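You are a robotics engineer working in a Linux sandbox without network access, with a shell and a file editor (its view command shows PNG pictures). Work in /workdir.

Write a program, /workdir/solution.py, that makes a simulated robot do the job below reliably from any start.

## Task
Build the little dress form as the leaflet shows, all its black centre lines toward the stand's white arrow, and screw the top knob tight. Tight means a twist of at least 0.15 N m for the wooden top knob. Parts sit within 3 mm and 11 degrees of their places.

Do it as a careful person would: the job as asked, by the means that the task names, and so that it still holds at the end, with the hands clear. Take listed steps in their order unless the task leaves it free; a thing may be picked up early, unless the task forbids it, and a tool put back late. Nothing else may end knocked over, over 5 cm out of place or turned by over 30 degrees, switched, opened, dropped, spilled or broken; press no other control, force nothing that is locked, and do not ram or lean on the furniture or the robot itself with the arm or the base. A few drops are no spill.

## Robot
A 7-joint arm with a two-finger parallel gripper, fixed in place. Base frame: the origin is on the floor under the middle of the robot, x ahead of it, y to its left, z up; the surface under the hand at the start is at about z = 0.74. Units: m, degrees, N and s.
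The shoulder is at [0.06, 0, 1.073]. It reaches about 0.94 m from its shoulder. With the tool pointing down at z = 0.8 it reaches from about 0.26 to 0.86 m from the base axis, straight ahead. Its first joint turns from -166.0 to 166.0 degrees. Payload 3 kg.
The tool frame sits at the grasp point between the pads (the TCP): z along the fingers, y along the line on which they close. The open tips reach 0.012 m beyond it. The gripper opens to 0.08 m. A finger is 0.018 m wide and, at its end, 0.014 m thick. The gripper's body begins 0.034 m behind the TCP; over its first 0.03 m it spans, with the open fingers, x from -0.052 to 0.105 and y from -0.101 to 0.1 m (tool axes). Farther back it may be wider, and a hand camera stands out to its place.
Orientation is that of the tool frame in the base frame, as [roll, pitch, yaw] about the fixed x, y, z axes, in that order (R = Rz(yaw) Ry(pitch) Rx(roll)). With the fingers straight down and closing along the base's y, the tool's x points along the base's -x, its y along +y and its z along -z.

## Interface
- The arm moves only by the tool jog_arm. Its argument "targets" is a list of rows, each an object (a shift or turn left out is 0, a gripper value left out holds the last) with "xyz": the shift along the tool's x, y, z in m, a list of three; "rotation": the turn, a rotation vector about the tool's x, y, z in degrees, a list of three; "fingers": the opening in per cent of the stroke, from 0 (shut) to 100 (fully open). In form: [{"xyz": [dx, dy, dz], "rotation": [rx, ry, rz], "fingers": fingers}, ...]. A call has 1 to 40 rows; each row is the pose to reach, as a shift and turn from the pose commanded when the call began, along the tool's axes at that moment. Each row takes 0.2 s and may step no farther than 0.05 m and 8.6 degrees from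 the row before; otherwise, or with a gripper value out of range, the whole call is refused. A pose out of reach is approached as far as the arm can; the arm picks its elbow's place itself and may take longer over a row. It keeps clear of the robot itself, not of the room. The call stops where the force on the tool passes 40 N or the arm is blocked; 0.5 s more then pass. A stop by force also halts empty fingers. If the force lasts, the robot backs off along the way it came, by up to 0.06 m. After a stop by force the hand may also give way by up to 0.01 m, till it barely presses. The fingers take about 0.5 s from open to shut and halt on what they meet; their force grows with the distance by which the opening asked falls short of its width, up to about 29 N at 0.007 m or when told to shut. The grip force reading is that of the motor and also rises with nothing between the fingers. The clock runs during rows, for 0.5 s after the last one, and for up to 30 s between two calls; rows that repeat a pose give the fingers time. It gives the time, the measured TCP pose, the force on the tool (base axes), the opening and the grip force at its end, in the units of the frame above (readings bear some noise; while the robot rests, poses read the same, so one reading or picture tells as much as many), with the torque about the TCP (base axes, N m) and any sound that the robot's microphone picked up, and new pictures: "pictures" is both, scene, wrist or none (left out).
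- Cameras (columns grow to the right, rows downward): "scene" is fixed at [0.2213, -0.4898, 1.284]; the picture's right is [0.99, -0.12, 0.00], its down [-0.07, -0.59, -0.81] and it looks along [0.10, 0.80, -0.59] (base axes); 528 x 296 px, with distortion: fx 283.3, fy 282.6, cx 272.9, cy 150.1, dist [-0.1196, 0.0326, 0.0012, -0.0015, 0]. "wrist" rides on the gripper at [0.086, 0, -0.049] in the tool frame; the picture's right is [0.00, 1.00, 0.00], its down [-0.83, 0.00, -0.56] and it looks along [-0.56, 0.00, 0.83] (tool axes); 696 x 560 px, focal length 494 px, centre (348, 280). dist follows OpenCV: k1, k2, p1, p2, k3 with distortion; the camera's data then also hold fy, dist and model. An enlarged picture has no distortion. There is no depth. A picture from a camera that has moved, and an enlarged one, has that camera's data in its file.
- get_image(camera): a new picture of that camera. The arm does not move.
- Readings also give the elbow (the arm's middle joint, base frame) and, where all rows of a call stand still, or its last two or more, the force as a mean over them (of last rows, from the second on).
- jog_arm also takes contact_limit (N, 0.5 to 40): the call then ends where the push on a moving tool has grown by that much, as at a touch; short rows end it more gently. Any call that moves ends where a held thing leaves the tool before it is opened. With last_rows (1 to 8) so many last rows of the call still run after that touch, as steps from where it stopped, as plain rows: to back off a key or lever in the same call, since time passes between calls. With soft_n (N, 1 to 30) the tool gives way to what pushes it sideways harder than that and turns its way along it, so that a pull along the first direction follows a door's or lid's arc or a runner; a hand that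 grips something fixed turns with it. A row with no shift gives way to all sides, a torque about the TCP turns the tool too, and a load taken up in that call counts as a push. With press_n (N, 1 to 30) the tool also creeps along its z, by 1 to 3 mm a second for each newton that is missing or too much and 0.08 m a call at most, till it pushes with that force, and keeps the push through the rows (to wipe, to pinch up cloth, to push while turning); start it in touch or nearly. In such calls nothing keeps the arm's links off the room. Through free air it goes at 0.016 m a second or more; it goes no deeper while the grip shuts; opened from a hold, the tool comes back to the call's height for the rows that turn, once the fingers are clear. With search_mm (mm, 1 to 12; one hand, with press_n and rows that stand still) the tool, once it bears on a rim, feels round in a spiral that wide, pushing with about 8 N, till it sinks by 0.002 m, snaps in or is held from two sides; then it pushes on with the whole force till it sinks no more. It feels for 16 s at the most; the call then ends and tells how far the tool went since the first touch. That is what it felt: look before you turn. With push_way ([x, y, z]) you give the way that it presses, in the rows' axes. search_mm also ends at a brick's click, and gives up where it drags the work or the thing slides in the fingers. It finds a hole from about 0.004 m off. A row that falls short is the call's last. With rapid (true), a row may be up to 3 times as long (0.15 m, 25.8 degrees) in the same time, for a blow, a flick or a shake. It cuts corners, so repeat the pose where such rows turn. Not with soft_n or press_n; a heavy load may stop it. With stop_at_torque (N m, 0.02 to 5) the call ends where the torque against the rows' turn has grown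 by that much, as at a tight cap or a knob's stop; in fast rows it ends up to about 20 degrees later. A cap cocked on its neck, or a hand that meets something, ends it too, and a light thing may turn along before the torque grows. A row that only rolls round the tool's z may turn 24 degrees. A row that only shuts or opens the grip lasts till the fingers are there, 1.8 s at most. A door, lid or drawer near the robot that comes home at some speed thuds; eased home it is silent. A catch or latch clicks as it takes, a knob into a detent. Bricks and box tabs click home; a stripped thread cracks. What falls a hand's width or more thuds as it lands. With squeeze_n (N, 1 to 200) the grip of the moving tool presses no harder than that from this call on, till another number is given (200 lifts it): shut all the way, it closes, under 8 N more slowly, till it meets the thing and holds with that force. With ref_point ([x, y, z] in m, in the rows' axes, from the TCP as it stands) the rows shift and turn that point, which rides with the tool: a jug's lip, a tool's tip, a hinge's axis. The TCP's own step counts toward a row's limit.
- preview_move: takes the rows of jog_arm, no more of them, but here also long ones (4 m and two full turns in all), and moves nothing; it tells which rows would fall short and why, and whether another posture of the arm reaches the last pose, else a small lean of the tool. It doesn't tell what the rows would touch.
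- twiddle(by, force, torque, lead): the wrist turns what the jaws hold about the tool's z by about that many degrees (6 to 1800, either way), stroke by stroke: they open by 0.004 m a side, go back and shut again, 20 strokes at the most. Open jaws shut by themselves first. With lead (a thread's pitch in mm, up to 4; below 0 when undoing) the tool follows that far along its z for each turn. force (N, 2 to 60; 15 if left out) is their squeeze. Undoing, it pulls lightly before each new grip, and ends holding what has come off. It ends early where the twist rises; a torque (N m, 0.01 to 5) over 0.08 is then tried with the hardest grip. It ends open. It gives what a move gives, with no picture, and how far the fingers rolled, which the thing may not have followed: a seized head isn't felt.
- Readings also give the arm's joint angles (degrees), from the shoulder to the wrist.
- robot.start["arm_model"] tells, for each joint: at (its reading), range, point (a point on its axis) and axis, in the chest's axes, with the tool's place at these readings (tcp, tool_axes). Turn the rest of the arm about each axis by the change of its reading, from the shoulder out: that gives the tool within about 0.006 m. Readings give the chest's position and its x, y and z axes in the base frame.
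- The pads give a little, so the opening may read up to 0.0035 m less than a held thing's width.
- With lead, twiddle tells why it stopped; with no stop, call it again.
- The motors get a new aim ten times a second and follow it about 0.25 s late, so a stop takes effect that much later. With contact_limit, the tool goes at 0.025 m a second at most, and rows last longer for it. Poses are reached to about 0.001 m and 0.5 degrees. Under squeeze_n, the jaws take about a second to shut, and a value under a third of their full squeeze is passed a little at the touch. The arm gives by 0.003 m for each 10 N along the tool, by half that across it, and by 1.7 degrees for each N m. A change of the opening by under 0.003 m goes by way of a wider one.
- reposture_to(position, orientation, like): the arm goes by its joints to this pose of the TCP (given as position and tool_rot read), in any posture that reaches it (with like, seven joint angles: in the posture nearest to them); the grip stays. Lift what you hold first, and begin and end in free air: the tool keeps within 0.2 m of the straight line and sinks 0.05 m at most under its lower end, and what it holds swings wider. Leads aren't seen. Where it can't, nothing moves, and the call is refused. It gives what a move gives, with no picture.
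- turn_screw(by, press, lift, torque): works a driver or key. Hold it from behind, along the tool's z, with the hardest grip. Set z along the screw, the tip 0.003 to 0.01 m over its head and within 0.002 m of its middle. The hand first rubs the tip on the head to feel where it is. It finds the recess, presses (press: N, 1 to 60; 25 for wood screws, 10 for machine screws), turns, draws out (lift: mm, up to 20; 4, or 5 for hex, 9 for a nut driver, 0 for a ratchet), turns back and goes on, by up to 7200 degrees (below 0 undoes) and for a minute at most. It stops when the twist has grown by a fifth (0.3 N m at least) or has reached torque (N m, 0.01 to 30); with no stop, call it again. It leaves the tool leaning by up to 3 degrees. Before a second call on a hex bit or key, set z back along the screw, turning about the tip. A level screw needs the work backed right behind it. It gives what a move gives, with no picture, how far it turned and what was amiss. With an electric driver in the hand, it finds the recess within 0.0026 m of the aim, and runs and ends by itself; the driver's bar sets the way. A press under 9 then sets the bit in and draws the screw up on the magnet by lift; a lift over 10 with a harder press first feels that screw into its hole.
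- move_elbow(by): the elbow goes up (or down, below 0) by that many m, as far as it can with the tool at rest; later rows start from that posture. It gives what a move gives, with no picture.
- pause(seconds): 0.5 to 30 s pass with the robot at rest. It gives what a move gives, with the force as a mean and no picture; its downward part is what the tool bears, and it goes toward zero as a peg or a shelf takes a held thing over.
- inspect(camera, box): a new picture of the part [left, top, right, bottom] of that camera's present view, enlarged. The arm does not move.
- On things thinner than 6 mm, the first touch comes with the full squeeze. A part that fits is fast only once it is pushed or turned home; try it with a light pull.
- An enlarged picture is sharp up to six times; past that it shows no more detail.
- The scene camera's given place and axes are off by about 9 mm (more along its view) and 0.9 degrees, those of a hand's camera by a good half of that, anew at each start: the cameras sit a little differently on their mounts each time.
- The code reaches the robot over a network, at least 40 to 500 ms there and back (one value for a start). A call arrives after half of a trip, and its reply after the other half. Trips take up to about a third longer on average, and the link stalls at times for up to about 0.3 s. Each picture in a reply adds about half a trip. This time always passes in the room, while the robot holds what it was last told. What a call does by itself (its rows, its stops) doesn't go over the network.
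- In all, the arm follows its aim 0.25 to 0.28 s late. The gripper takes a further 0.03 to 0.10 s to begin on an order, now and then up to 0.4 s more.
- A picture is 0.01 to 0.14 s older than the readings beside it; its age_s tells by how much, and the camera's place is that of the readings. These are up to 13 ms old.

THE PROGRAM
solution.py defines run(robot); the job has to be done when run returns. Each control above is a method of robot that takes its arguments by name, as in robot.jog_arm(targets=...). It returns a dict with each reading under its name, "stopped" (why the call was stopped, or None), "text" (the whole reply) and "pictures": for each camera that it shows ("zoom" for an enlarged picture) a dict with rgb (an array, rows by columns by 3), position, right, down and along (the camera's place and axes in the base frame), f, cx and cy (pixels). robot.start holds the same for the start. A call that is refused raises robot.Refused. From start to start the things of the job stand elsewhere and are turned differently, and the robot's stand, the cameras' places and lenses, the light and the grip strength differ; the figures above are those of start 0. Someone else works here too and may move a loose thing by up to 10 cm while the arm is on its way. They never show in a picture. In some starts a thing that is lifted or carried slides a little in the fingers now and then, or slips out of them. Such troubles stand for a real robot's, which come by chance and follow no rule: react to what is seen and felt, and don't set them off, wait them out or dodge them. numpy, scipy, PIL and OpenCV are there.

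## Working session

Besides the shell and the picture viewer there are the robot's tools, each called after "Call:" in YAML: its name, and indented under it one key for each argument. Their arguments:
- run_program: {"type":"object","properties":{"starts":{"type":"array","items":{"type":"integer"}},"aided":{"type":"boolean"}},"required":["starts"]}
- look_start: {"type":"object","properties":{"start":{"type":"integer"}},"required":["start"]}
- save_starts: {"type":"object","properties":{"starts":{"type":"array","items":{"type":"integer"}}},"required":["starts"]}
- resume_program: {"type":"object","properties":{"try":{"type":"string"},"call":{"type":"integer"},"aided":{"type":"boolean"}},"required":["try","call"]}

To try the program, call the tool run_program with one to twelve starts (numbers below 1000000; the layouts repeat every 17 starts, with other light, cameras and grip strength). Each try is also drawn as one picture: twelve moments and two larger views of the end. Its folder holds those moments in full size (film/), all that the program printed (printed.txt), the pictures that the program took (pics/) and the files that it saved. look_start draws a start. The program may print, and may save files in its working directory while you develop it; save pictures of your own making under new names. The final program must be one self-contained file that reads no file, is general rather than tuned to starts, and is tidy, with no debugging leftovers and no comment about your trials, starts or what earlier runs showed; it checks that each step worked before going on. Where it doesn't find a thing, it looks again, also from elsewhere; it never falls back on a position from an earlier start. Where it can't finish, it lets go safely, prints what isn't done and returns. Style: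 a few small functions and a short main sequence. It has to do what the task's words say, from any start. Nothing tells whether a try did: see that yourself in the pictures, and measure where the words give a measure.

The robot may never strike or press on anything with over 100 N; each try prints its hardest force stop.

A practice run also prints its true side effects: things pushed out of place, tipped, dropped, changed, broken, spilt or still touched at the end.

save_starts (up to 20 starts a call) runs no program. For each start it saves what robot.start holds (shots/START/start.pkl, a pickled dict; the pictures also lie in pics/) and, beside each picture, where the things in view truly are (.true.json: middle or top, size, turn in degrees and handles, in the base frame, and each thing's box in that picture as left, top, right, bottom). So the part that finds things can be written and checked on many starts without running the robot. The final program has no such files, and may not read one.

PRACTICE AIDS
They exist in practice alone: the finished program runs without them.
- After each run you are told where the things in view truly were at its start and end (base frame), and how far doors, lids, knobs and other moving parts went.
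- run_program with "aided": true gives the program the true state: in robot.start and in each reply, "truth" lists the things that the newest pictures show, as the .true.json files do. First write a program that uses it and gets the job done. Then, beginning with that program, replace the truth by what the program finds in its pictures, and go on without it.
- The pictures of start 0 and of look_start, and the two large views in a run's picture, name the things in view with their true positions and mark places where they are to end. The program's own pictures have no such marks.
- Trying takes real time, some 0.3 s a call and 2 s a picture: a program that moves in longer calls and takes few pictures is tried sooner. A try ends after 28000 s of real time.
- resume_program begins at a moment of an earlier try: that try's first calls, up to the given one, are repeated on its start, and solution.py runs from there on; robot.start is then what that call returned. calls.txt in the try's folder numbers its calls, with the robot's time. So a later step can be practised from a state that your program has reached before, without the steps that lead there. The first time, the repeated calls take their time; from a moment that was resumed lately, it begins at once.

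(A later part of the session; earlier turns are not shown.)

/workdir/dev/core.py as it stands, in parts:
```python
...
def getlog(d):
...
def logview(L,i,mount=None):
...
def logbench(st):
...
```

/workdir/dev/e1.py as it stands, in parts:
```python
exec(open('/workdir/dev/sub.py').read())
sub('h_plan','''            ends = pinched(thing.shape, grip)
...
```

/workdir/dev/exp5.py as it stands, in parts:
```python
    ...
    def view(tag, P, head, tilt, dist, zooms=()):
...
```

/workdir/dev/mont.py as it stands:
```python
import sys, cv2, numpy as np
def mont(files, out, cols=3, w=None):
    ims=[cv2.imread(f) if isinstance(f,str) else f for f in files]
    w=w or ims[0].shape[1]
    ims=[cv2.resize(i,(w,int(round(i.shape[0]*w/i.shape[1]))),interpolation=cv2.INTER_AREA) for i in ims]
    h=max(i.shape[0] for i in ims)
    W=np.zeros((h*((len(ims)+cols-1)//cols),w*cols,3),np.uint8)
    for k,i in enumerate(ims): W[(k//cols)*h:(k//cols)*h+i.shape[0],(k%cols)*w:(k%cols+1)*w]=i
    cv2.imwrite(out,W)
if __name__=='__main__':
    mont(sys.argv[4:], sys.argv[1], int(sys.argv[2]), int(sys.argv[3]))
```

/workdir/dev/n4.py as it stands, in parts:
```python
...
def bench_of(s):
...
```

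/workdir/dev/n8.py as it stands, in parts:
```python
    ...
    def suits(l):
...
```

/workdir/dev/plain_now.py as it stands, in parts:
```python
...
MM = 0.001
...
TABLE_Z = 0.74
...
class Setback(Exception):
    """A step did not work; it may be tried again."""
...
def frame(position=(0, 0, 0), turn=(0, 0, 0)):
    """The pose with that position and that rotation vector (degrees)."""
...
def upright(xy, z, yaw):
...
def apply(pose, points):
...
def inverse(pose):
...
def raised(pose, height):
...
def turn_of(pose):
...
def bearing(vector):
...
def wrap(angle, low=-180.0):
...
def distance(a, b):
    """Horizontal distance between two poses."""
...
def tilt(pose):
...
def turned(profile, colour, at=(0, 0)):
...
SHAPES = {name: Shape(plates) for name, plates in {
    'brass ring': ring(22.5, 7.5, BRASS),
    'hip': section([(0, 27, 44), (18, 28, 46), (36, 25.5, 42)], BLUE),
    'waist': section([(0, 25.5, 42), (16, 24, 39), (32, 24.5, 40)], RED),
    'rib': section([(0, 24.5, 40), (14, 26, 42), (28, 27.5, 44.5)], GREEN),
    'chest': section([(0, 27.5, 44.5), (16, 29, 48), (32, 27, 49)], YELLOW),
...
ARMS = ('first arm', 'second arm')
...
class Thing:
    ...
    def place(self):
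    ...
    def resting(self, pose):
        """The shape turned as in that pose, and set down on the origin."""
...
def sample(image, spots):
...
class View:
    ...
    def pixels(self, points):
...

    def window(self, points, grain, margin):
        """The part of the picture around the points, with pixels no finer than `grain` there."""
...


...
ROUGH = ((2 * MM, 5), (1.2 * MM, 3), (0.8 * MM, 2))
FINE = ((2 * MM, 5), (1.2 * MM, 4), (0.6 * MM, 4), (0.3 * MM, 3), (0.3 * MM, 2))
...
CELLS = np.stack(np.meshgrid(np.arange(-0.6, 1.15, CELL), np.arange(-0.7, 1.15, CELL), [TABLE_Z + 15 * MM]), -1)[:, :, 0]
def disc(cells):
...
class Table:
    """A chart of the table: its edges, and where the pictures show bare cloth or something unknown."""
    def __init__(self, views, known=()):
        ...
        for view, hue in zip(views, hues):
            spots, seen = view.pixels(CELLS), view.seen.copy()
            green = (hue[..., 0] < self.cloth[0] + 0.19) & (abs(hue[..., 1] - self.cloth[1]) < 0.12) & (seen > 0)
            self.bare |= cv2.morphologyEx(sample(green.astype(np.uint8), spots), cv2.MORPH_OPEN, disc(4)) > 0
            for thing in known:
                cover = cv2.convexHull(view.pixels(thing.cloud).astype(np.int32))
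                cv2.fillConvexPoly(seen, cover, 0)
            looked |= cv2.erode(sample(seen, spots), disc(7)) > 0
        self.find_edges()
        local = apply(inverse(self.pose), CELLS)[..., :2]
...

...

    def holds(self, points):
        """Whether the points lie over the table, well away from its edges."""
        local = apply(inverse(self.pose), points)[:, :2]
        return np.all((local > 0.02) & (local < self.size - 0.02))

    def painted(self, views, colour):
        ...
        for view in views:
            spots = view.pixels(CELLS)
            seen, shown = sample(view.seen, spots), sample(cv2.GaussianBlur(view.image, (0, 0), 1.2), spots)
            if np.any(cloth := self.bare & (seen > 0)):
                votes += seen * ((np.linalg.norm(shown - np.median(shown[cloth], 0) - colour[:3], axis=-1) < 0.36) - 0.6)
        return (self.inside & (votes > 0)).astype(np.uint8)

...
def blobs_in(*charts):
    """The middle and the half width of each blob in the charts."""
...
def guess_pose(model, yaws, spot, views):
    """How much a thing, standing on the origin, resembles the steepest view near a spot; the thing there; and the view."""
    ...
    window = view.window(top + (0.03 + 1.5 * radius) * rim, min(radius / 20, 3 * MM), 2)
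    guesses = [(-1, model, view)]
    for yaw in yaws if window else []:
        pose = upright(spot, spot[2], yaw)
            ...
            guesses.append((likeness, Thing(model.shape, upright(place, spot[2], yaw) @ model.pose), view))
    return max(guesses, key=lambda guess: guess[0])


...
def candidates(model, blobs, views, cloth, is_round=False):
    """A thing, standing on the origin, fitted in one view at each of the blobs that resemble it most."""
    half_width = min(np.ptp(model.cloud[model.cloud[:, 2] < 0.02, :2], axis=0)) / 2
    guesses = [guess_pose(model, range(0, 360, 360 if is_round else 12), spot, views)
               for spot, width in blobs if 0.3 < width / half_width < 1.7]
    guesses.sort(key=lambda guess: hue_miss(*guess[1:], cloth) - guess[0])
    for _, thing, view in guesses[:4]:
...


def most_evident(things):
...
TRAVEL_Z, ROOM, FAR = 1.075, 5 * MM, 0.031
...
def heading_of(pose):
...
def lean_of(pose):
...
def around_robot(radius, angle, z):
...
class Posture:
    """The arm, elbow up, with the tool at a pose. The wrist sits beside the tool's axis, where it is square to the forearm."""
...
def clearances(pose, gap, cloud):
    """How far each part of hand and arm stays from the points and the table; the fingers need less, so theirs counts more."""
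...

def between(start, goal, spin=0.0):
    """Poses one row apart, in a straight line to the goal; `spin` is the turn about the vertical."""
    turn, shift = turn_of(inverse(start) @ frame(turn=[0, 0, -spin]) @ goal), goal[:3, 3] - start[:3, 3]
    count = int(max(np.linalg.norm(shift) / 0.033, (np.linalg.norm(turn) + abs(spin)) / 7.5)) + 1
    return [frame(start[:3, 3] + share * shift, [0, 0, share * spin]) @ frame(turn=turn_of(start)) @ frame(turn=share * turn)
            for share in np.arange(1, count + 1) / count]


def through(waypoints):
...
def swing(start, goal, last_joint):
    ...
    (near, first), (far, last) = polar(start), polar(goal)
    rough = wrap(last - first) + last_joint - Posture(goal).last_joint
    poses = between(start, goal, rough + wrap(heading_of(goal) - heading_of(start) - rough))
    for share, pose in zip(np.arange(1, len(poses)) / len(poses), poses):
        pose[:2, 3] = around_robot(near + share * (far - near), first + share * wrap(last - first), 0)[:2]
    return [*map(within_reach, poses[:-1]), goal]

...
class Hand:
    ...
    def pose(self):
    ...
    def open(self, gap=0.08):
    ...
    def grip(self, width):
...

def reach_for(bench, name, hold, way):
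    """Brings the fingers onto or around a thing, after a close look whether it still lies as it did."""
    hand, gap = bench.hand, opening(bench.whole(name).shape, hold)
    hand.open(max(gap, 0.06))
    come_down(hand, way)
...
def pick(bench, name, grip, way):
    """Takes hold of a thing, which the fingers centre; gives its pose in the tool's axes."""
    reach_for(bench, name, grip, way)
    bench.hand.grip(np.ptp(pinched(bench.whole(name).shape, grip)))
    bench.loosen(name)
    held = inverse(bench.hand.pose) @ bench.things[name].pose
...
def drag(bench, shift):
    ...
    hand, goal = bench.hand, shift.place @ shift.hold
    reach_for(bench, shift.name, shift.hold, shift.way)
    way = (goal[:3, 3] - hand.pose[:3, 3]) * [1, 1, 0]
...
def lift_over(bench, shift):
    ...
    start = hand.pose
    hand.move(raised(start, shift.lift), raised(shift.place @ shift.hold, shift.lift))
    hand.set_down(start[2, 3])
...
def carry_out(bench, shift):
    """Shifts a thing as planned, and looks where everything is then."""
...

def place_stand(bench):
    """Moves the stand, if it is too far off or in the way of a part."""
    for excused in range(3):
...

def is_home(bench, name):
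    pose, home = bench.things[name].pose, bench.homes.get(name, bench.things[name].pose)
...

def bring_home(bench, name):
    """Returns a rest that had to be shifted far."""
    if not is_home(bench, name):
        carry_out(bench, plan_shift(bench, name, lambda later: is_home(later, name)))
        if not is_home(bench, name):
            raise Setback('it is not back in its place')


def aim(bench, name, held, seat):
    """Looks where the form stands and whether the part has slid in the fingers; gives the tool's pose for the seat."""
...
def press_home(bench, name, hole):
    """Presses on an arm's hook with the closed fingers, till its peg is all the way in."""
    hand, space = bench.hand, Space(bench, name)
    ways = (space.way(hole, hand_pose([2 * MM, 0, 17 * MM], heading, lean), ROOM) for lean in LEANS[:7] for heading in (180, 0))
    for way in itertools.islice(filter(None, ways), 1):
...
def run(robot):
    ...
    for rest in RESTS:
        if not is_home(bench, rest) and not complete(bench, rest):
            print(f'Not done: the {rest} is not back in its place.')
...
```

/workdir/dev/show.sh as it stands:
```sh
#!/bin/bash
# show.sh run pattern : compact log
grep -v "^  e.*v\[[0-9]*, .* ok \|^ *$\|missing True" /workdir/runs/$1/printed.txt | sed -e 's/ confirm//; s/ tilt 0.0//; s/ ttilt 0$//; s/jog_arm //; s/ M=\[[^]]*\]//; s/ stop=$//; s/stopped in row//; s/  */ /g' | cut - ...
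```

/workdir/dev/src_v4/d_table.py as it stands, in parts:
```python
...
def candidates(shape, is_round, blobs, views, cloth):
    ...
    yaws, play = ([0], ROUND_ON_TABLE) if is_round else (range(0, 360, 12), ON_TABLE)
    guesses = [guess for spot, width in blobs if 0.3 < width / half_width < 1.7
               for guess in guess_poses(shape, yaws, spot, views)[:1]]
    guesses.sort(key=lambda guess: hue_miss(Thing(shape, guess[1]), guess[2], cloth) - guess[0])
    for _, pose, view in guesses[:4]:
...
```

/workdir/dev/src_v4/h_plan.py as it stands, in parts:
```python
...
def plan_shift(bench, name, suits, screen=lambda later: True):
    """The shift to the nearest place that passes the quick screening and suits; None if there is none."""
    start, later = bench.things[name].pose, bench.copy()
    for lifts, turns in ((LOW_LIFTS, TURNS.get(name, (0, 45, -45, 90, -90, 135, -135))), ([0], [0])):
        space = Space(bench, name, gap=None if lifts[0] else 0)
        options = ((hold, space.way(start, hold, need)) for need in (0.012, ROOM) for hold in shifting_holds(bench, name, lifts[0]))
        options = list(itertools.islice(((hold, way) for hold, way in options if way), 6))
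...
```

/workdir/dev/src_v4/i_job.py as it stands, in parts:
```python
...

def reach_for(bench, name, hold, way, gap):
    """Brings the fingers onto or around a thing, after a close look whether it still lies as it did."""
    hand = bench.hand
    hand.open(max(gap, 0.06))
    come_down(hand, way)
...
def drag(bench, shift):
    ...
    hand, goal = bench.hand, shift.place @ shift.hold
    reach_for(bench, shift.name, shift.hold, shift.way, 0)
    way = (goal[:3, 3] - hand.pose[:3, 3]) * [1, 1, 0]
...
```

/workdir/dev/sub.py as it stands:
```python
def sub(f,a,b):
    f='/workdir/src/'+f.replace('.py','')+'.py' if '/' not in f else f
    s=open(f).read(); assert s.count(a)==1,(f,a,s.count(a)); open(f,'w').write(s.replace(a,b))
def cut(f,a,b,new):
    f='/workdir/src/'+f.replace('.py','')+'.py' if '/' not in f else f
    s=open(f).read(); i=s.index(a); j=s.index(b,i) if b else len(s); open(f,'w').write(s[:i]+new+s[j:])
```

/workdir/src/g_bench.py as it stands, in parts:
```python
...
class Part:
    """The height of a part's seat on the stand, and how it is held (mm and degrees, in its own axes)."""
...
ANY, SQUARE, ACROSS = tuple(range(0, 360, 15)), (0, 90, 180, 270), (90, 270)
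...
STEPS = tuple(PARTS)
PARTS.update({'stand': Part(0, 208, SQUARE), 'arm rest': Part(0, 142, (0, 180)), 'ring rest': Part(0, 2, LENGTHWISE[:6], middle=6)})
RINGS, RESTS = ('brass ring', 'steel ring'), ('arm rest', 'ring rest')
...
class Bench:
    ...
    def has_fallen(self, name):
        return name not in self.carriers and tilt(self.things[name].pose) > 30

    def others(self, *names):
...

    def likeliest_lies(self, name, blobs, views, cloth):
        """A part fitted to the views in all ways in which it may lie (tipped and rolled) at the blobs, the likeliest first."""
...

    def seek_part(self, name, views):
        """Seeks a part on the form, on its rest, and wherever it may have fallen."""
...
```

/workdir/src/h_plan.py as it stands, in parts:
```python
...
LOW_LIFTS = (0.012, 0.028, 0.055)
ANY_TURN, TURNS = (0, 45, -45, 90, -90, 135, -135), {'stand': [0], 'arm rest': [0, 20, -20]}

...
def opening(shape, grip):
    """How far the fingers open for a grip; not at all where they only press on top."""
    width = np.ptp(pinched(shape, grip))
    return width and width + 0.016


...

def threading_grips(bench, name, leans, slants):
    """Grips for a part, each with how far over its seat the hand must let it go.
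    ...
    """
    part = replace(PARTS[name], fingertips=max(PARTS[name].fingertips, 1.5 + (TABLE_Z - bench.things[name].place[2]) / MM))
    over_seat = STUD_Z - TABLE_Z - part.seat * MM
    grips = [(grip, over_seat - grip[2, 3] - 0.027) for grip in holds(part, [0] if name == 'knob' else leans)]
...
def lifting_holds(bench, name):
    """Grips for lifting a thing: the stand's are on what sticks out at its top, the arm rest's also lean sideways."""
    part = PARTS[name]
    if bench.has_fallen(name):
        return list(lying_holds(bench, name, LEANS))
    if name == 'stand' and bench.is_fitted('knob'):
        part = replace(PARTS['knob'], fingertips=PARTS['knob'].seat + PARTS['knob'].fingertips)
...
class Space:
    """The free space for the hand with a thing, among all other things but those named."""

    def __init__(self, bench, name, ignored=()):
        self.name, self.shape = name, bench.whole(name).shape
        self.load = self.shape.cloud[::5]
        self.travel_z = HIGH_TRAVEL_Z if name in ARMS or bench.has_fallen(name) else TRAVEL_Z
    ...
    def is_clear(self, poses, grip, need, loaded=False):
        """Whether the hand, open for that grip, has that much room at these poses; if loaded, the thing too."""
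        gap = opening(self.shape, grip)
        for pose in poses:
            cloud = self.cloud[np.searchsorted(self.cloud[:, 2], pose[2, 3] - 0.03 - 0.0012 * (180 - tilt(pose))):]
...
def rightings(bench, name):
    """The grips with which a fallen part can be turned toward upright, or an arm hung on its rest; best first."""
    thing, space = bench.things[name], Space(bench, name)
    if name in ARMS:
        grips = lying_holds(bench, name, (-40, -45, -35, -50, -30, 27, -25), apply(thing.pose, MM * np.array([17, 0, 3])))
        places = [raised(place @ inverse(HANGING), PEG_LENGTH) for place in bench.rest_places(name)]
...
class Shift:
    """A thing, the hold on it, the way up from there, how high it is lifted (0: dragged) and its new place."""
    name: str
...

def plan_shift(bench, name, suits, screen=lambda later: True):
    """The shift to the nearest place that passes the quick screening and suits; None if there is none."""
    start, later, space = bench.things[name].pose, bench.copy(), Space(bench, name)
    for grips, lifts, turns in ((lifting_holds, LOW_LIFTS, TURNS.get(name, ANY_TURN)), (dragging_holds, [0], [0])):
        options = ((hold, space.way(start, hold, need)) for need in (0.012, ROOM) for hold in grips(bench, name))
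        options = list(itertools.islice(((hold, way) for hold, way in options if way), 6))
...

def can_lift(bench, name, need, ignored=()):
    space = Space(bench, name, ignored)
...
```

View /workdir/m.png

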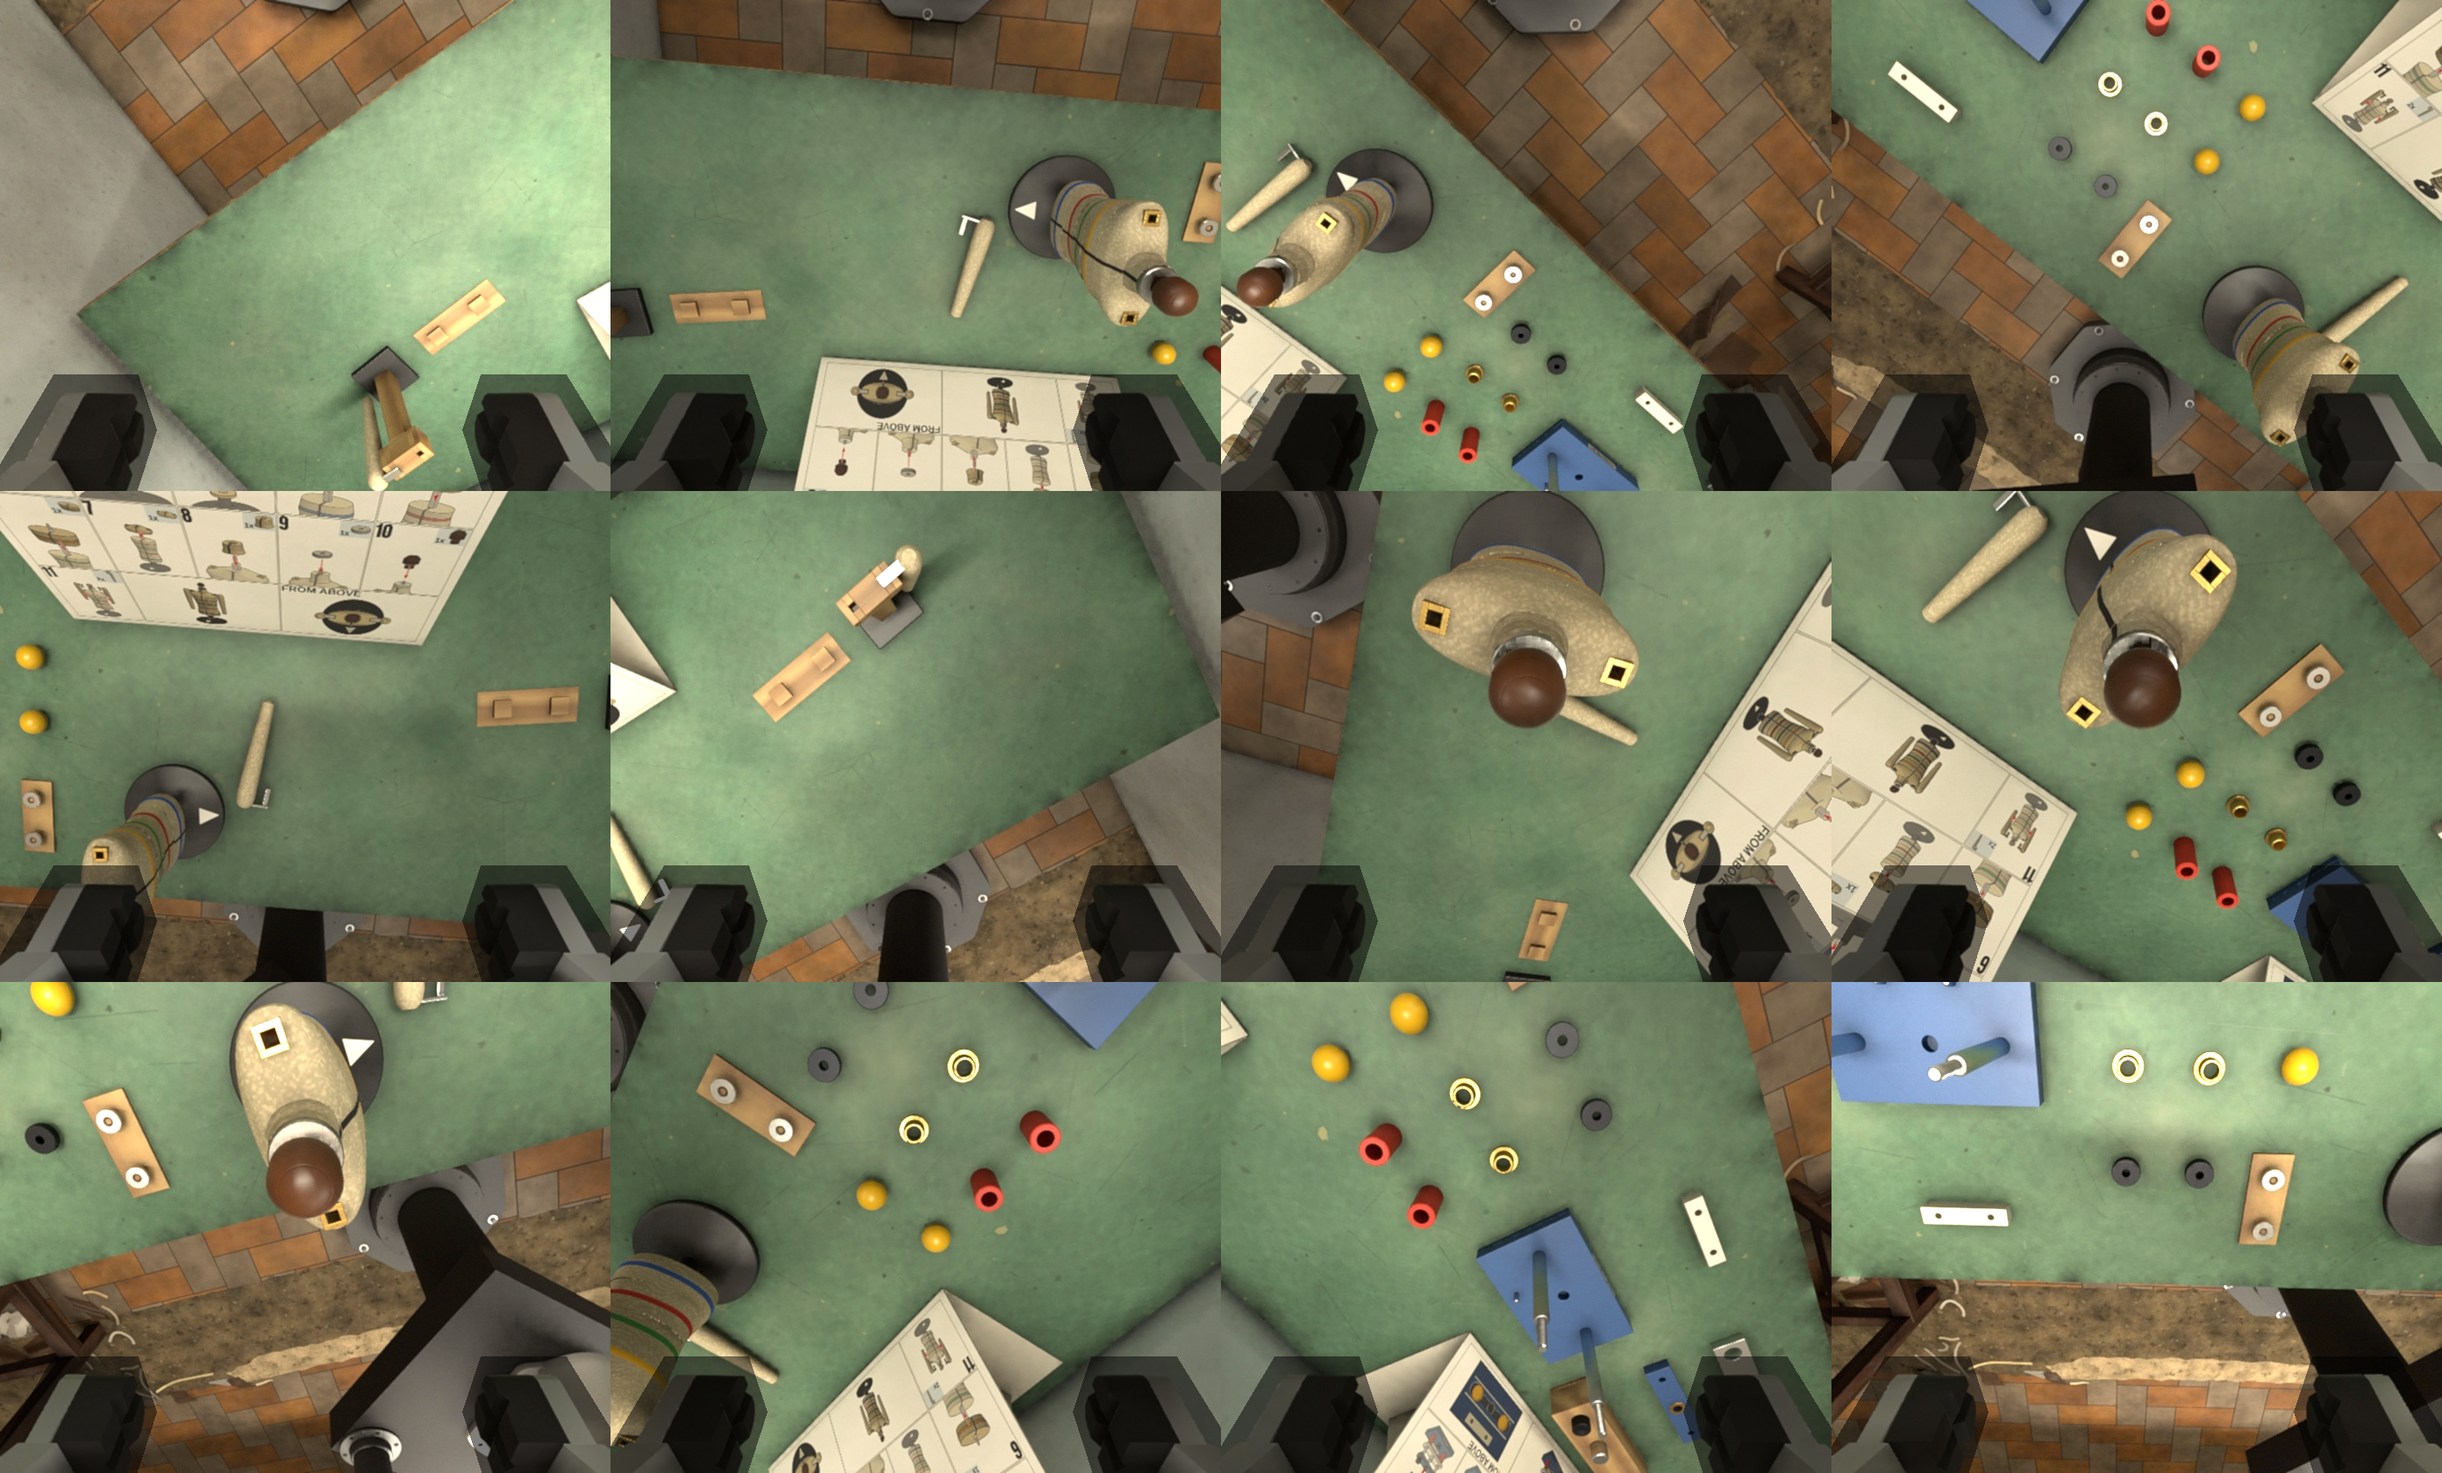

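```bash
cd /workdir && cat > dev/q3.py <<'E'
exec(open('dev/n4.py').read().split('def one')[0])
b=bench_of(50); n='brass ring'
for k,t in b.things.items(): print(k,np.round(t.place*1e3),round(bearing(t.pose[:,0])))
opts=list(seatings(b,n,COMPROMISES[-1:])); print(len(opts),[(round(lean_of(o.grip)),round(heading_of(o.grip)),round(o.slide*1e3)) for o in opts])
sp=Space(b,n,['ring rest'])
for o in opts:
    at=b.things[n].pose@o.grip
    c=list(clearances(at,opening(sp.shape,o.grip),sp.cloud))
    if min(c)>-0.01 and min(c[:3])>0: print(round(lean_of(o.grip)),round(heading_of(at)),np.round(np.array(c)*1e3),bool(sp.way(b.things[n].pose,o.grip,ROOM)))
sp=Space(b,'ring rest')
for h in dragging_holds(b,'ring rest'):
    at=b.things['ring rest'].pose@h; print('drag',round(lean_of(h)),round(heading_of(h)),opening(sp.shape,h),np.round(np.array(list(clearances(at,opening(sp.shape,h),sp.cloud)))*1e3)[:4],bool(sp.way(b.things['ring rest'].pose,h,ROOM)))
E
python3 dev/q3.py | cut -c1-400; grep -n "ring rest" dev/src_v4/*.py | cut -c1-220
```

```text
brass ring [551. 146. 748.] -50
hip [294. 333. 740.] 147
waist [516.  25. 740.] 166
rib [326. 460. 740.] 35
chest [676. -27. 740.] 81
shoulder [131. 458. 740.] -74
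neck [229. 419. 740.] 89
steel ring [595.  92. 748.] -50
knob [312. 226. 740.] -69
stand [457. 276. 740.] -172
ring rest [571. 121. 740.] -50
arm rest [640. 214. 740.] 108
first arm [635. 231. 900.] 108
second arm [646. 198. 900.] -72
48 [(-35, 0, 92), (-35, 15, 92), (-35, 30, 92), (-35, 45, 92), (-35, 60, 92), (-35, 75, 92), (-35, 90, 92), (-35, -255, 92), (-35, -240, 92), (-35, -225, 92), (-35, -210, 92), (-35, -195, 92), (-35, -180, 92), (-35, -165, 92), (-35, -150, 92), (-35, -135, 92), (-35, -120, 92), (-35, -105, 92), (-35, -90, 92), (-35, -75, 92), (-35, -60, 92), (-35, -45, 92), (-35, -30, 92), (-35, -15, 92), (-42, 0, 
-35 -95 [ 25.   4.  41.  69.  38. 109.  77. 147. 104. 176.  61.] False
-35 -80 [ 25.   1.  63.  69.  42. 109.  80. 148.  96. 176.  55.] False
drag 0 -180 0 [  48.    0. 2500.   84.] False
drag 0 -195 0 [ 48.   0. 108.  84.] False
drag 0 -165 0 [  48.    0. 2500.   84.] False
drag 0 0 0 [  48.    0. 2500.   84.] False
drag 0 15 0 [  48.    0. 2500.   84.] False
drag 0 -15 0 [ 48.   0. 108.  84.] False
drag -8 -180 0 [  46.    0. 2500.   84.] False
drag -8 -195 0 [ 46.   0. 119.  84.] False
drag -8 -165 0 [  46.    0. 2500.   84.] False
drag -8 0 0 [  46.    0. 2500.   84.] False
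drag -8 15 0 [  46.    0. 2500.   84.] False
drag -8 -15 0 [ 46.   0. 104.  84.] False
drag 8 -180 0 [  46.    0. 2500.   84.] False
drag 8 -195 0 [ 46.   0. 104.  84.] False
drag 8 -165 0 [  46.    0. 2500.   84.] False
drag 8 0 0 [  46.    0. 2500.   84.] False
drag 8 15 0 [  46.    0. 2500.   84.] False
drag 8 -15 0 [ 46.   0. 119.  84.] False
drag -15 -180 0 [  43.    0. 2500.   82.] False
drag -15 -195 0 [ 43.   0. 122.  82.] False
drag -15 -165 0 [  43.    0. 2500.   82.] False
drag -15 0 0 [  43.    0. 2500.   82.] False
drag -15 15 0 [  43.    0. 2500.   82.] False
drag -15 -15 0 [43.  2. 99. 82.] False
drag 15 -180 0 [  34.    0. 2500.   82.] False
drag 15 -195 0 [34.  0. 99. 82.] False
drag 15 -165 0 [  34.    0. 2500.   82.] False
drag 15 0 0 [  34.    0. 2500.   82.] False
drag 15 15 0 [  34.    0. 2500.   82.] False
drag 15 -15 0 [-1000.     0.   122.    82.] False
dev/src_v4/b_shapes.py:105:    'ring rest': block(62.5, 22, 0, 2, BEECH) + block(11, 11, 2, 8, BEECH, (-32, 0)) + block(11, 11, 2, 8, BEECH, (37.5, 0)),
dev/src_v4/g_bench.py:23:PARTS.update({'stand': Part(0, 10, 208, SQUARE), 'arm rest': Part(0, 24, 142, (0, 180)), 'ring rest': Part(0, 0, 0, ANY, 6)})
dev/src_v4/g_bench.py:24:RINGS, RESTS = ('brass ring', 'steel ring'), ('arm rest', 'ring rest')
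dev/src_v4/g_bench.py:28:    'brass ring': ('ring rest', frame([-32 * MM, 0, 8 * MM])),
dev/src_v4/g_bench.py:29:    'steel ring': ('ring rest', frame([37.5 * MM, 0, 8 * MM])),
dev/src_v4/h_plan.py:43:        top = 2 if name == 'ring rest' else bench.things[name].shape.high[2] / MM
dev/src_v4/h_plan.py:45:    rolls = (0, 6, -6) if name == 'arm rest' else [] if name in ('ring rest', *RINGS) else [0]
dev/src_v4/h_plan.py:115:    space = Space(bench, name, ['ring rest'] if name in RINGS else [])
```

```bash
cd /workdir && cat > dev/e2.py <<'E'
exec(open('/workdir/dev/sub.py').read())
# shut fingers
sub('h_plan','''    """How far the fingers open for a grip; not at all where they only press on top."""
    width = np.ptp(pinched(shape, grip))
    return width and width + 0.016
''','''    """How far the fingers open for a grip."""
    return np.ptp(pinched(shape, grip)) + 0.016
''')
sub('h_plan','''    """The free space for the hand with a thing, among all other things but those named."""

    def __init__(self, bench, name, ignored=()):
        self.name, self.shape = name, bench.whole(name).shape
''','''    """The free space for the hand at a thing, among all other things but those ignored; the fingers are open unless `shut`."""

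    def __init__(self, bench, name, ignored=(), shut=False):
        self.name, self.shape, self.shut = name, bench.whole(name).shape, shut
''')
sub('h_plan','''        """Whether the hand, open for that grip, has that much room at these poses; if loaded, the thing too."""
        gap = opening(self.shape, grip)
''','''        """Whether the hand, ready for that grip, has that much room at these poses; if loaded, the thing too."""
        gap = 0 if self.shut else opening(self.shape, grip)
''')
sub('h_plan','''    start, later, space = bench.things[name].pose, bench.copy(), Space(bench, name)
    for grips, lifts, turns in ((lifting_holds, LOW_LIFTS, TURNS.get(name, ANY_TURN)), (dragging_holds, [0], [0])):
''','''    start, later = bench.things[name].pose, bench.copy()
    for grips, lifts, turns in ((lifting_holds, LOW_LIFTS, TURNS.get(name, ANY_TURN)), (dragging_holds, [0], [0])):
        space = Space(bench, name, shut=grips is dragging_holds)
''')
sub('g_bench',"Part(0, 2, LENGTHWISE[:6], middle=6)","Part(0, 2, ANY, middle=6)")
sub('i_job','''def reach_for(bench, name, hold, way):
    """Brings the fingers onto or around a thing, after a close look whether it still lies as it did."""
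    hand, gap = bench.hand, opening(bench.whole(name).shape, hold)
''','''def reach_for(bench, name, hold, way, gap):
    """Brings the fingers onto or around a thing, after a close look whether it still lies as it did."""
    hand = bench.hand
''')
sub('i_job','''    reach_for(bench, name, grip, way)
    bench.hand.grip(np.ptp(pinched(bench.whole(name).shape, grip)))
''','''    shape = bench.whole(name).shape
    reach_for(bench, name, grip, way, opening(shape, grip))
    bench.hand.grip(np.ptp(pinched(shape, grip)))
''')
sub('i_job',"reach_for(bench, shift.name, shift.hold, shift.way)","reach_for(bench, shift.name, shift.hold, shift.way, 0)")
sub('i_job',"hand, space = bench.hand, Space(bench, name)\n","hand, space = bench.hand, Space(bench, name, shut=True)\n")
# long arcs
sub('e_reach','''def between(start, goal, spin=0.0):
    """Poses one row apart, in a straight line to the goal; `spin` is the turn about the vertical."""
    turn, shift = turn_of(inverse(start) @ frame(turn=[0, 0, -spin]) @ goal), goal[:3, 3] - start[:3, 3]
    count = int(max(np.linalg.norm(shift) / 0.033, (np.linalg.norm(turn) + abs(spin)) / 7.5)) + 1
''','''def between(start, goal, spin=0.0, length=0.0):
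    """Poses in a straight line to the goal, a row apart even on a way of that length; `spin` is the turn about the vertical."""
    turn, shift = turn_of(inverse(start) @ frame(turn=[0, 0, -spin]) @ goal), goal[:3, 3] - start[:3, 3]
    count = int(max(np.linalg.norm(shift) / 0.033, length / 0.033, (np.linalg.norm(turn) + abs(spin)) / 7.5)) + 1
''')
sub('e_reach','''    rough = wrap(last - first) + last_joint - Posture(goal).last_joint
    poses = between(start, goal, rough + wrap(heading_of(goal) - heading_of(start) - rough))
    for share, pose in zip(np.arange(1, len(poses)) / len(poses), poses):
        pose[:2, 3] = around_robot(near + share * (far - near), first + share * wrap(last - first), 0)[:2]
''','''    sweep = wrap(last - first)
    rough = sweep + last_joint - Posture(goal).last_joint
    poses = between(start, goal, rough + wrap(heading_of(goal) - heading_of(start) - rough), np.radians(abs(sweep)) * max(near, far))
    for share, pose in zip(np.arange(1, len(poses)) / len(poses), poses):
        pose[:2, 3] = around_robot(near + share * (far - near), first + share * sweep, 0)[:2]
''')
# hidden parts of views
sub('c_vision','''    def window(self, points, grain, margin):''','''    def without(self, things):
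        """The view with these things, and what lies behind them, blanked out."""
        seen = self.seen.copy()
        for thing in things:
            cv2.fillConvexPoly(seen, cv2.convexHull(self.pixels(thing.cloud).astype(np.int32)), 0)
        return replace(self, seen=seen)

    def window(self, points, grain, margin):''')
sub('d_table','''            spots, seen = view.pixels(CELLS), view.seen.copy()
            green = (hue[..., 0] < self.cloth[0] + 0.19) & (abs(hue[..., 1] - self.cloth[1]) < 0.12) & (seen > 0)
            self.bare |= cv2.morphologyEx(sample(green.astype(np.uint8), spots), cv2.MORPH_OPEN, disc(4)) > 0
            for thing in known:
                cover = cv2.convexHull(view.pixels(thing.cloud).astype(np.int32))
                cv2.fillConvexPoly(seen, cover, 0)
            looked |= cv2.erode(sample(seen, spots), disc(7)) > 0
''','''            spots = view.pixels(CELLS)
            green = (hue[..., 0] < self.cloth[0] + 0.19) & (abs(hue[..., 1] - self.cloth[1]) < 0.12) & (view.seen > 0)
            self.bare |= cv2.morphologyEx(sample(green.astype(np.uint8), spots), cv2.MORPH_OPEN, disc(4)) > 0
            looked |= cv2.erode(sample(view.without(known).seen, spots), disc(7)) > 0
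''')
E
python3 dev/e2.py; cat dev/r6.py; (time python3 dev/n4.py) > dev/n4.out 2>&1 &
grep -h "survey" runs/045*/printed.txt | awk '{s+=$3; n++} END {print s, n}'
```

```text
exec(open('/workdir/dev/r4.py').read().split('def one')[0])
def one(c):
    b,far,t=case(*c); name=c[1]; t0=time.time(); seen=[]
    f0=b.fit_stray
    def fs(n,th,v,st):
        r=f0(n,th,v,st)
        if st is FINE: seen.append(desc(r,t))
        return r
    b.fit_stray=fs
    b.seek_stray(name,far); print(c,'FOUND' if name in b.found else 'MISSING',desc(b.things[name],t),f'{time.time()-t0:.0f}s',*seen,sep='\n      ' if '-v' in sys.argv else ' | ',flush=True)
    return name in b.found and b.things[name].pose
if __name__=='__main__':
    with Pool(2) as p: R=p.map(one,CASES,1)
    for (s,n),r in zip(CASES,R):
        if r is not False: D[s][0]['poses'][n]=r; D[s][0]['found'].add(n)
    D[119][0]['found'].add('stand')
    pickle.dump(D,open('dev/dropped.pkl','wb'))
1301 84
```

```bash
cd /workdir && cat > dev/e3.py <<'E'
exec(open('/workdir/dev/sub.py').read())
sub('d_table',"    guesses = [(-1, model, view)]\n","    guesses = []\n")
sub('d_table',"    return max(guesses, key=lambda guess: guess[0])\n","    return max(guesses, key=lambda guess: guess[0], default=None)\n")
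sub('d_table','''    guesses = [guess_pose(model, range(0, 360, 360 if is_round else 12), spot, views)
               for spot, width in blobs if 0.3 < width / half_width < 1.7]
''','''    guesses = [guess for spot, width in blobs if 0.3 < width / half_width < 1.7
               if (guess := guess_pose(model, range(0, 360, 360 if is_round else 12), spot, views))]
''')
cut('g_bench','    def likeliest_lies','    def seek_part','''    def likeliest_lies(self, name, blobs, views, table):
        """A part fitted to the views in all ways in which it may lie (tipped and rolled) at the blobs, the likeliest first."""
        lies = [self.things[name].resting(frame(turn=[0, tip, 0]) @ frame(turn=[0, 0, roll])) for tip, roll in LIES[name]]
        unhidden = [view.without(self.others()) for view in views]
        options = [self.fit_stray(name, thing, views, ROUGH) for lie in lies for thing in candidates(lie, blobs, unhidden, table.cloth)]
        options = [thing for thing in options if thing.agreement > LIKELY and table.holds([thing.middle], 0)
                   and all(distance(thing.pivot, other.pivot) > 0.02 for other in self.others())]
        return sorted(options, key=lambda thing: -thing.evidence)

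    def seek_stray(self, name, views):
        """Seeks a part that may lie any way up, with a close look at what resembles it most."""
        table = Table(views, self.others())
        painted = table.painted([view.without(self.others()) for view in views], SHAPES[name].colours[1])
        blobs = [(spot, min(width, 0.02)) for spot, width in blobs_in(painted, table.covered)
                 if all(distance(frame(spot), other.pose) > 0.025 for other in self.others())]
        for first in self.likeliest_lies(name, blobs, views, table)[:1]:
            close = self.look_from(close_views(first))
            views += close
            near = [blob for blob in blobs if distance(frame(blob[0]), first.pivot) < 0.06]
            options = [first, *self.likeliest_lies(name, near, close or views, table)[:3]]
            thing = most_evident(self.fit_stray(name, option, views, FINE) for option in options)
            if thing.agreement > SURE:
                is_flat = tilt(thing.pose) < 4 and thing.place[2] < TABLE_Z + 4 * MM
                self.put(name, upright(thing.place, TABLE_Z, bearing(thing.pose[:, 0])) if is_flat else thing.pose)
                self.found.add(name)

''')
sub('d_table','''    def holds(self, points):
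        """Whether the points lie over the table, well away from its edges."""
        local = apply(inverse(self.pose), points)[:, :2]
        return np.all((local > 0.02) & (local < self.size - 0.02))
''','''    def holds(self, points, margin=0.02):
        """Whether the points lie over the table, that far from its edges."""
        local = apply(inverse(self.pose), points)[:, :2]
        return np.all((local > margin) & (local < self.size - margin))
''')
E
python3 dev/e3.py; cat > dev/q2.py <<'E'
exec(open('/workdir/dev/core.py').read())
# python3 dev/q2.py RUN EVENT NAME NVIEWS
L=getlog(sys.argv[1]); e=L['events'][int(sys.argv[2])]; print(e['kind'],e['views']); b=logbench(e['before']); name=sys.argv[3]
V=[logview(L,i,b.hand.mount) for i in e['views']][:int(sys.argv[4])]
b.look_from=lambda p: []
b.loosen(name); f0=b.likeliest_lies
def ll(*a):
    r=f0(*a); print([(np.round(t.middle*1e3).tolist(),round(float(t.agreement),2),round(t.evidence)) for t in r]); return r
b.likeliest_lies=ll; t0=time.process_time()
b.seek_stray(name,V); print(name in b.found,np.round(b.things[name].middle*1e3),tilt(b.things[name].pose),time.process_time()-t0)
E
python3 dev/q2.py 045_start144 141 'second arm' 9; grep -n "survey\|STRAY" runs/044_start132/printed.txt | cut -c1-150; cat dev/n4.out
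```

```text
survey [96, 97, 98, 99, 100, 101, 102, 103, 104, 105, 106, 107, 108, 109, 110, 111, 112, 113, 114, 115, 116, 117, 118, 119, 120, 121]
[([377.0, 483.0, 750.0], 0.72, 682), ([377.0, 483.0, 750.0], 0.72, 681), ([374.0, 486.0, 751.0], 0.62, 454), ([374.0, 486.0, 751.0], 0.62, 453), ([376.0, 484.0, 753.0], 0.56, 286), ([376.0, 484.0, 753.0], 0.56, 271), ([-109.0, 804.0, 750.0], 0.37, -72)]
[([377.0, 483.0, 750.0], 0.72, 682), ([377.0, 483.0, 750.0], 0.72, 681), ([374.0, 486.0, 751.0], 0.62, 454), ([374.0, 486.0, 751.0], 0.62, 453), ([376.0, 484.0, 753.0], 0.56, 286), ([376.0, 484.0, 753.0], 0.56, 271)]
True [377. 483. 750.] 87.1667617908371 37.363753767
8:  e4 survey 41s table (598.3,-26.1,740.0) yaw 45.3 tilt 0.0 [0.58  1.235]
40:STRAY knob True (95.2,530.0,740.0) yaw 27.9 tilt 0.0 mid [ 95. 530. 758.]
46:STRAY first arm True (440.1,218.2,745.1) yaw 128.3 tilt 87.4 mid [466. 269. 751.]
53:STRAY second arm False (666.3,451.8,900.0) yaw -35.9 tilt 2.2 mid [684. 439. 847.]
63:STRAY second arm False (666.5,451.9,900.0) yaw -35.6 tilt 2.2 mid [684. 439. 847.]
73:STRAY second arm False (666.5,451.9,900.0) yaw -35.6 tilt 2.2 mid [684. 439. 847.]
78:  e45 survey 137s table (593.1,-25.6,740.0) yaw 45.3 tilt 0.0 [0.585 1.359]
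102:STRAY second arm False (666.7,451.6,900.0) yaw -35.9 tilt 2.2 mid [684. 439. 847.]
112:STRAY second arm True (107.0,435.7,747.3) yaw 8.7 tilt 87.9 mid [123. 491. 751.]
117:  e70 survey 61s table (591.2,-21.6,740.0) yaw 45.1 tilt 0.0 [0.582 1.502]
150:  e93 survey 8s table (587.2,-16.9,740.0) yaw 45.2 tilt 0.0 [0.58 1.25]
34 L0 61s [stand 60mm turn 0 lean 0 lift 0.012 @45s] bra:-35s92/12 hip:-22s69/12 [waist 0mm turn 45 lean 0 lift 0.012 @52s] wai:-22s37/12 rib:-22/12 che:-22/12 sho:-22/5 nec:0/12 ste:-8/12 kno:0/12 fir:8h180/8 sec:8h165/5
```

```bash
cd /workdir && cat > dev/e4.py <<'E'
exec(open('/workdir/dev/sub.py').read())
sub('i_job','''    place_stand(bench)
    fitting = choose_fitting''','''    if attempt or name == STEPS[0]:
        place_stand(bench)
    fitting = choose_fitting''')
sub('h_plan','''    """A thing, the hold on it, the way up from there, how high it is lifted (0: dragged) and its new place."""''','''    """A thing, the hold on it, the way up from there, how high it is lifted (0: dragged) and its new place."""''')
cut('h_plan','def plan_shift','def can_lift','''def landing(place, hold):
    """Where to aim a thing for it to stand at that place: fingers that are rolled tip it, which swings its foot aside."""
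    tool = place @ hold
    return frame((TABLE_Z - tool[2, 3]) * tool[2, 1] * tool[:3, 1] * [1, 1, 0]) @ place


def shifts_to(place, start, space, options, lifts):
    """The shifts to that place for which there is room, from the holds that have a way up at the start."""
    for hold, way in options:
        aim = landing(place, hold)
        for lift in lifts if space.way(aim, hold, ROOM) else []:
            if space.is_clear(through([raised(aim @ hold, lift), raised(start @ hold, lift)]), hold, ROOM, True):
                yield Shift(space.name, hold, way, lift, place)


def plan_shift(bench, name, suits, screen=lambda later: True):
    """The shift to the nearest place that passes the quick screening and suits; None if there is none."""
    start, later = bench.things[name].pose, bench.copy()
    allowed = {'stand': [0], 'arm rest': np.subtract([0, 20, -20], bench.turn_from_home(name))}.get(name, ANY_TURN)
    for grips, lifts, turns in ((lifting_holds, LOW_LIFTS, allowed), (dragging_holds, [0], [0])):
        space = Space(bench, name, shut=grips is dragging_holds)
        options = ((hold, space.way(start, hold, need)) for need in (0.012, ROOM) for hold in grips(bench, name))
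        options = list(itertools.islice(((hold, way) for hold, way in options if way), 6))
        for place in other_places(bench, space, turns) if options else []:
            later.put(name, place)
            if screen(later) and (shift := next(shifts_to(place, start, space, options, lifts), None)) and suits(later):
                return shift
    return None


''')
sub('h_plan',"ANY_TURN, TURNS = (0, 45, -45, 90, -90, 135, -135), {'stand': [0], 'arm rest': [0, 20, -20]}","ANY_TURN = (0, 45, -45, 90, -90, 135, -135)")
sub('i_job',"raised(shift.place @ shift.hold, shift.lift))","raised(landing(shift.place, shift.hold) @ shift.hold, shift.lift))")
cut('i_job','def is_home','def aim(','''def bring_home(bench, name):
    """Returns a rest that had to be shifted far."""
    if not bench.is_home(name):
        carry_out(bench, plan_shift(bench, name, lambda later: later.is_home(name, 0.03)))
        if not bench.is_home(name):
            raise Setback('it is not back in its place')


''')
sub('z_run',"if not is_home(bench, rest) and","if not bench.is_home(rest) and")
sub('g_bench','''        return name not in self.carriers and tilt(self.things[name].pose) > 30
''','''        return name not in self.carriers and (name in RINGS or tilt(self.things[name].pose) > 30)

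    def turn_from_home(self, name):
        """By how much a rest, whose ends are alike, has been turned."""
        pose = self.things[name].pose
        return wrap(2 * turn_of(inverse(self.homes.get(name, pose)) @ pose)[2]) / 2

    def is_home(self, name, within=0.04):
        pose = self.things[name].pose
        return distance(pose, self.homes.get(name, pose)) < within and abs(self.turn_from_home(name)) < 25
''')
sub('h_plan','''    part = replace(PARTS[name], fingertips=max(PARTS[name].fingertips, 1.5 + (TABLE_Z - bench.things[name].place[2]) / MM))
''','''    part = PARTS[name]
''')
sub('h_plan',"def threading_grips(bench, name, leans, slants):","def threading_grips(name, leans, slants):")
sub('h_plan',"threading_grips(bench, name, leans, slants)","threading_grips(name, leans, slants)")
sub('h_plan','''    if bench.has_fallen(name):
        return list(lying_holds(bench, name, LEANS))
''','''    if name in RINGS:
        return holds(Part(0, 0.3, ANY), [0])
    if bench.has_fallen(name):
        return list(lying_holds(bench, name, LEANS))
''')
sub('h_plan',"[] if name in ('ring rest', *RINGS) else [0]","[] if name == 'ring rest' else [0]")
sub('h_plan','''    """The grips with which a fallen part can be turned toward upright, or an arm hung on its rest; best first."""
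    thing, space = bench.things[name], Space(bench, name)
    if name in ARMS:
''','''    """The grips with which a fallen part can be put back on its rest, or else turned toward upright; best first."""
    thing, space = bench.things[name], Space(bench, name)
    if name in RINGS:
        places = [place @ frame(turn=[0, 0, turn]) for place in bench.rest_places(name) for turn in ANY]
        options = [(grip, places) for grip in lifting_holds(bench, name)]
    elif name in ARMS:
''')
E
python3 dev/e4.py; dev/show.sh 045_start150 | grep -n "shoulder" | cut -c1-200;  grep "confirm shoulder" runs/045_start150/printed.txt | cut -c1-170
```

```text
84:FIT shoulder lean 0 heading 90 need 0.012 slide 22
85: e58 #284 shoulder v[47] NO 0.19 (438.8,215.5,740.0) yaw -132.5 step [-5.7 -2.4 0. ] [ 0. 0. 177.6]
86:shoulder: the shoulder is no longer where it was
87: e64 #316 shoulder v[54, 55, 56] NO 0.14 (439.7,217.1,740.0) yaw 45.2 step [-3.9 -2. 0. ] [ 0. 0. -4.7]
88: e69 #316 shoulder v[54, 55, 56] NO 0.14 (579.7,298.2,908.9) yaw -23.8 step [ -0. 0. -15.1] [0. 0. 0.6]
89:STRAY shoulder True (502.4,157.7,740.0) yaw 48.1 mid [503. 158. 757.]
92:FIT shoulder lean 22 heading 90 need 0.008 slide 20
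93: e71 #331 shoulder v[60] ok 0.55 (502.0,158.0,740.0) yaw -131.9 step [0.1 0.6 0. ] [ -0. -0. -180.]
94:shoulder: the shoulder faces another way
97:FIT shoulder lean -22 heading 90 need 0.008 slide 20
98: e82 #366 shoulder v[70] ok 0.68 (502.6,157.4,740.0) yaw 48.1 step [-0.1 0.1 0. ] [ -0. -0. -179.9]
99:shoulder: the shoulder faces another way
102:FIT shoulder lean -8 heading 90 need 0.005 slide 21
103: e93 #399 shoulder v[80] ok 0.66 (502.3,158.0,740.0) yaw 48.1 step [0.5 0.3 0. ] [0. 0. 0.]
106: e94 #413 shoulder v[81] ok 0.48 (579.6,298.6,1010.2) yaw -24.4 tilt 0.8 step [-0. -0. 0.1] [ 0. -0. -0.]
111: e97 #422 shoulder v[82] ok 0.65 (580.0,298.2,923.5) yaw -24.3 step [ 0. 0.1 -0.5] [0. 0. 0.1]
  e24 #134 confirm shoulder v[22, 23, 24] ok 0.72 (440.5,221.3,740.0) yaw 50.0 tilt 0.0 step [-0.2 -0.   0. ] [0.  0.  0.1]
  e41 #211 confirm shoulder v[35, 36, 37] ok 0.74 (440.6,221.3,740.0) yaw 49.9 tilt 0.0 step [ 0.1 -0.1  0. ] [ 0.   0.  -0.1]
  e58 #284 confirm shoulder v[47] NO 0.19 (438.8,215.5,740.0) yaw -132.5 tilt 0.0 step [-5.7 -2.4  0. ] [  0.    0.  177.6]
  e64 #316 confirm shoulder v[54, 55, 56] NO 0.14 (439.7,217.1,740.0) yaw 45.2 tilt 0.0 step [-3.9 -2.   0. ] [ 0.   0.  -4.7]
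  e69 #316 confirm shoulder v[54, 55, 56] NO 0.14 (579.7,298.2,908.9) yaw -23.8 tilt 0.0 step [ -0.    0.  -15.1] [0.  0.  0.6]
  e71 #331 confirm shoulder v[60] ok 0.55 (502.0,158.0,740.0) yaw -131.9 tilt 0.0 step [0.1 0.6 0. ] [  -0.   -0. -180.]
  e77 #361 confirm shoulder v[67, 68, 69] ok 0.72 (502.6,157.4,740.0) yaw -131.9 tilt 0.0 step [0.  0.8 0. ] [ 0.  0. -0.]
  e82 #366 confirm shoulder v[70] ok 0.68 (502.6,157.4,740.0) yaw 48.1 tilt 0.0 step [-0.1  0.1  0. ] [  -0.    -0.  -179.9]
  e88 #395 confirm shoulder v[77, 78, 79] ok 0.74 (502.2,157.5,740.0) yaw 48.1 tilt 0.0 step [-0.3  0.4  0. ] [0. 0. 0.]
  e93 #399 confirm shoulder v[80] ok 0.66 (502.3,158.0,740.0) yaw 48.1 tilt 0.0 step [0.5 0.3 0. ] [0. 0. 0.]
  e94 #413 confirm shoulder v[81] ok 0.48 (579.6,298.6,1010.2) yaw -24.4 tilt 0.8 step [-0.  -0.   0.1] [ 0. -0. -0.]
  e97 #422 confirm shoulder v[82] ok 0.65 (580.0,298.2,923.5) yaw -24.3 tilt 0.0 step [ 0.   0.1 -0.5] [0.  0.  0.1]
```

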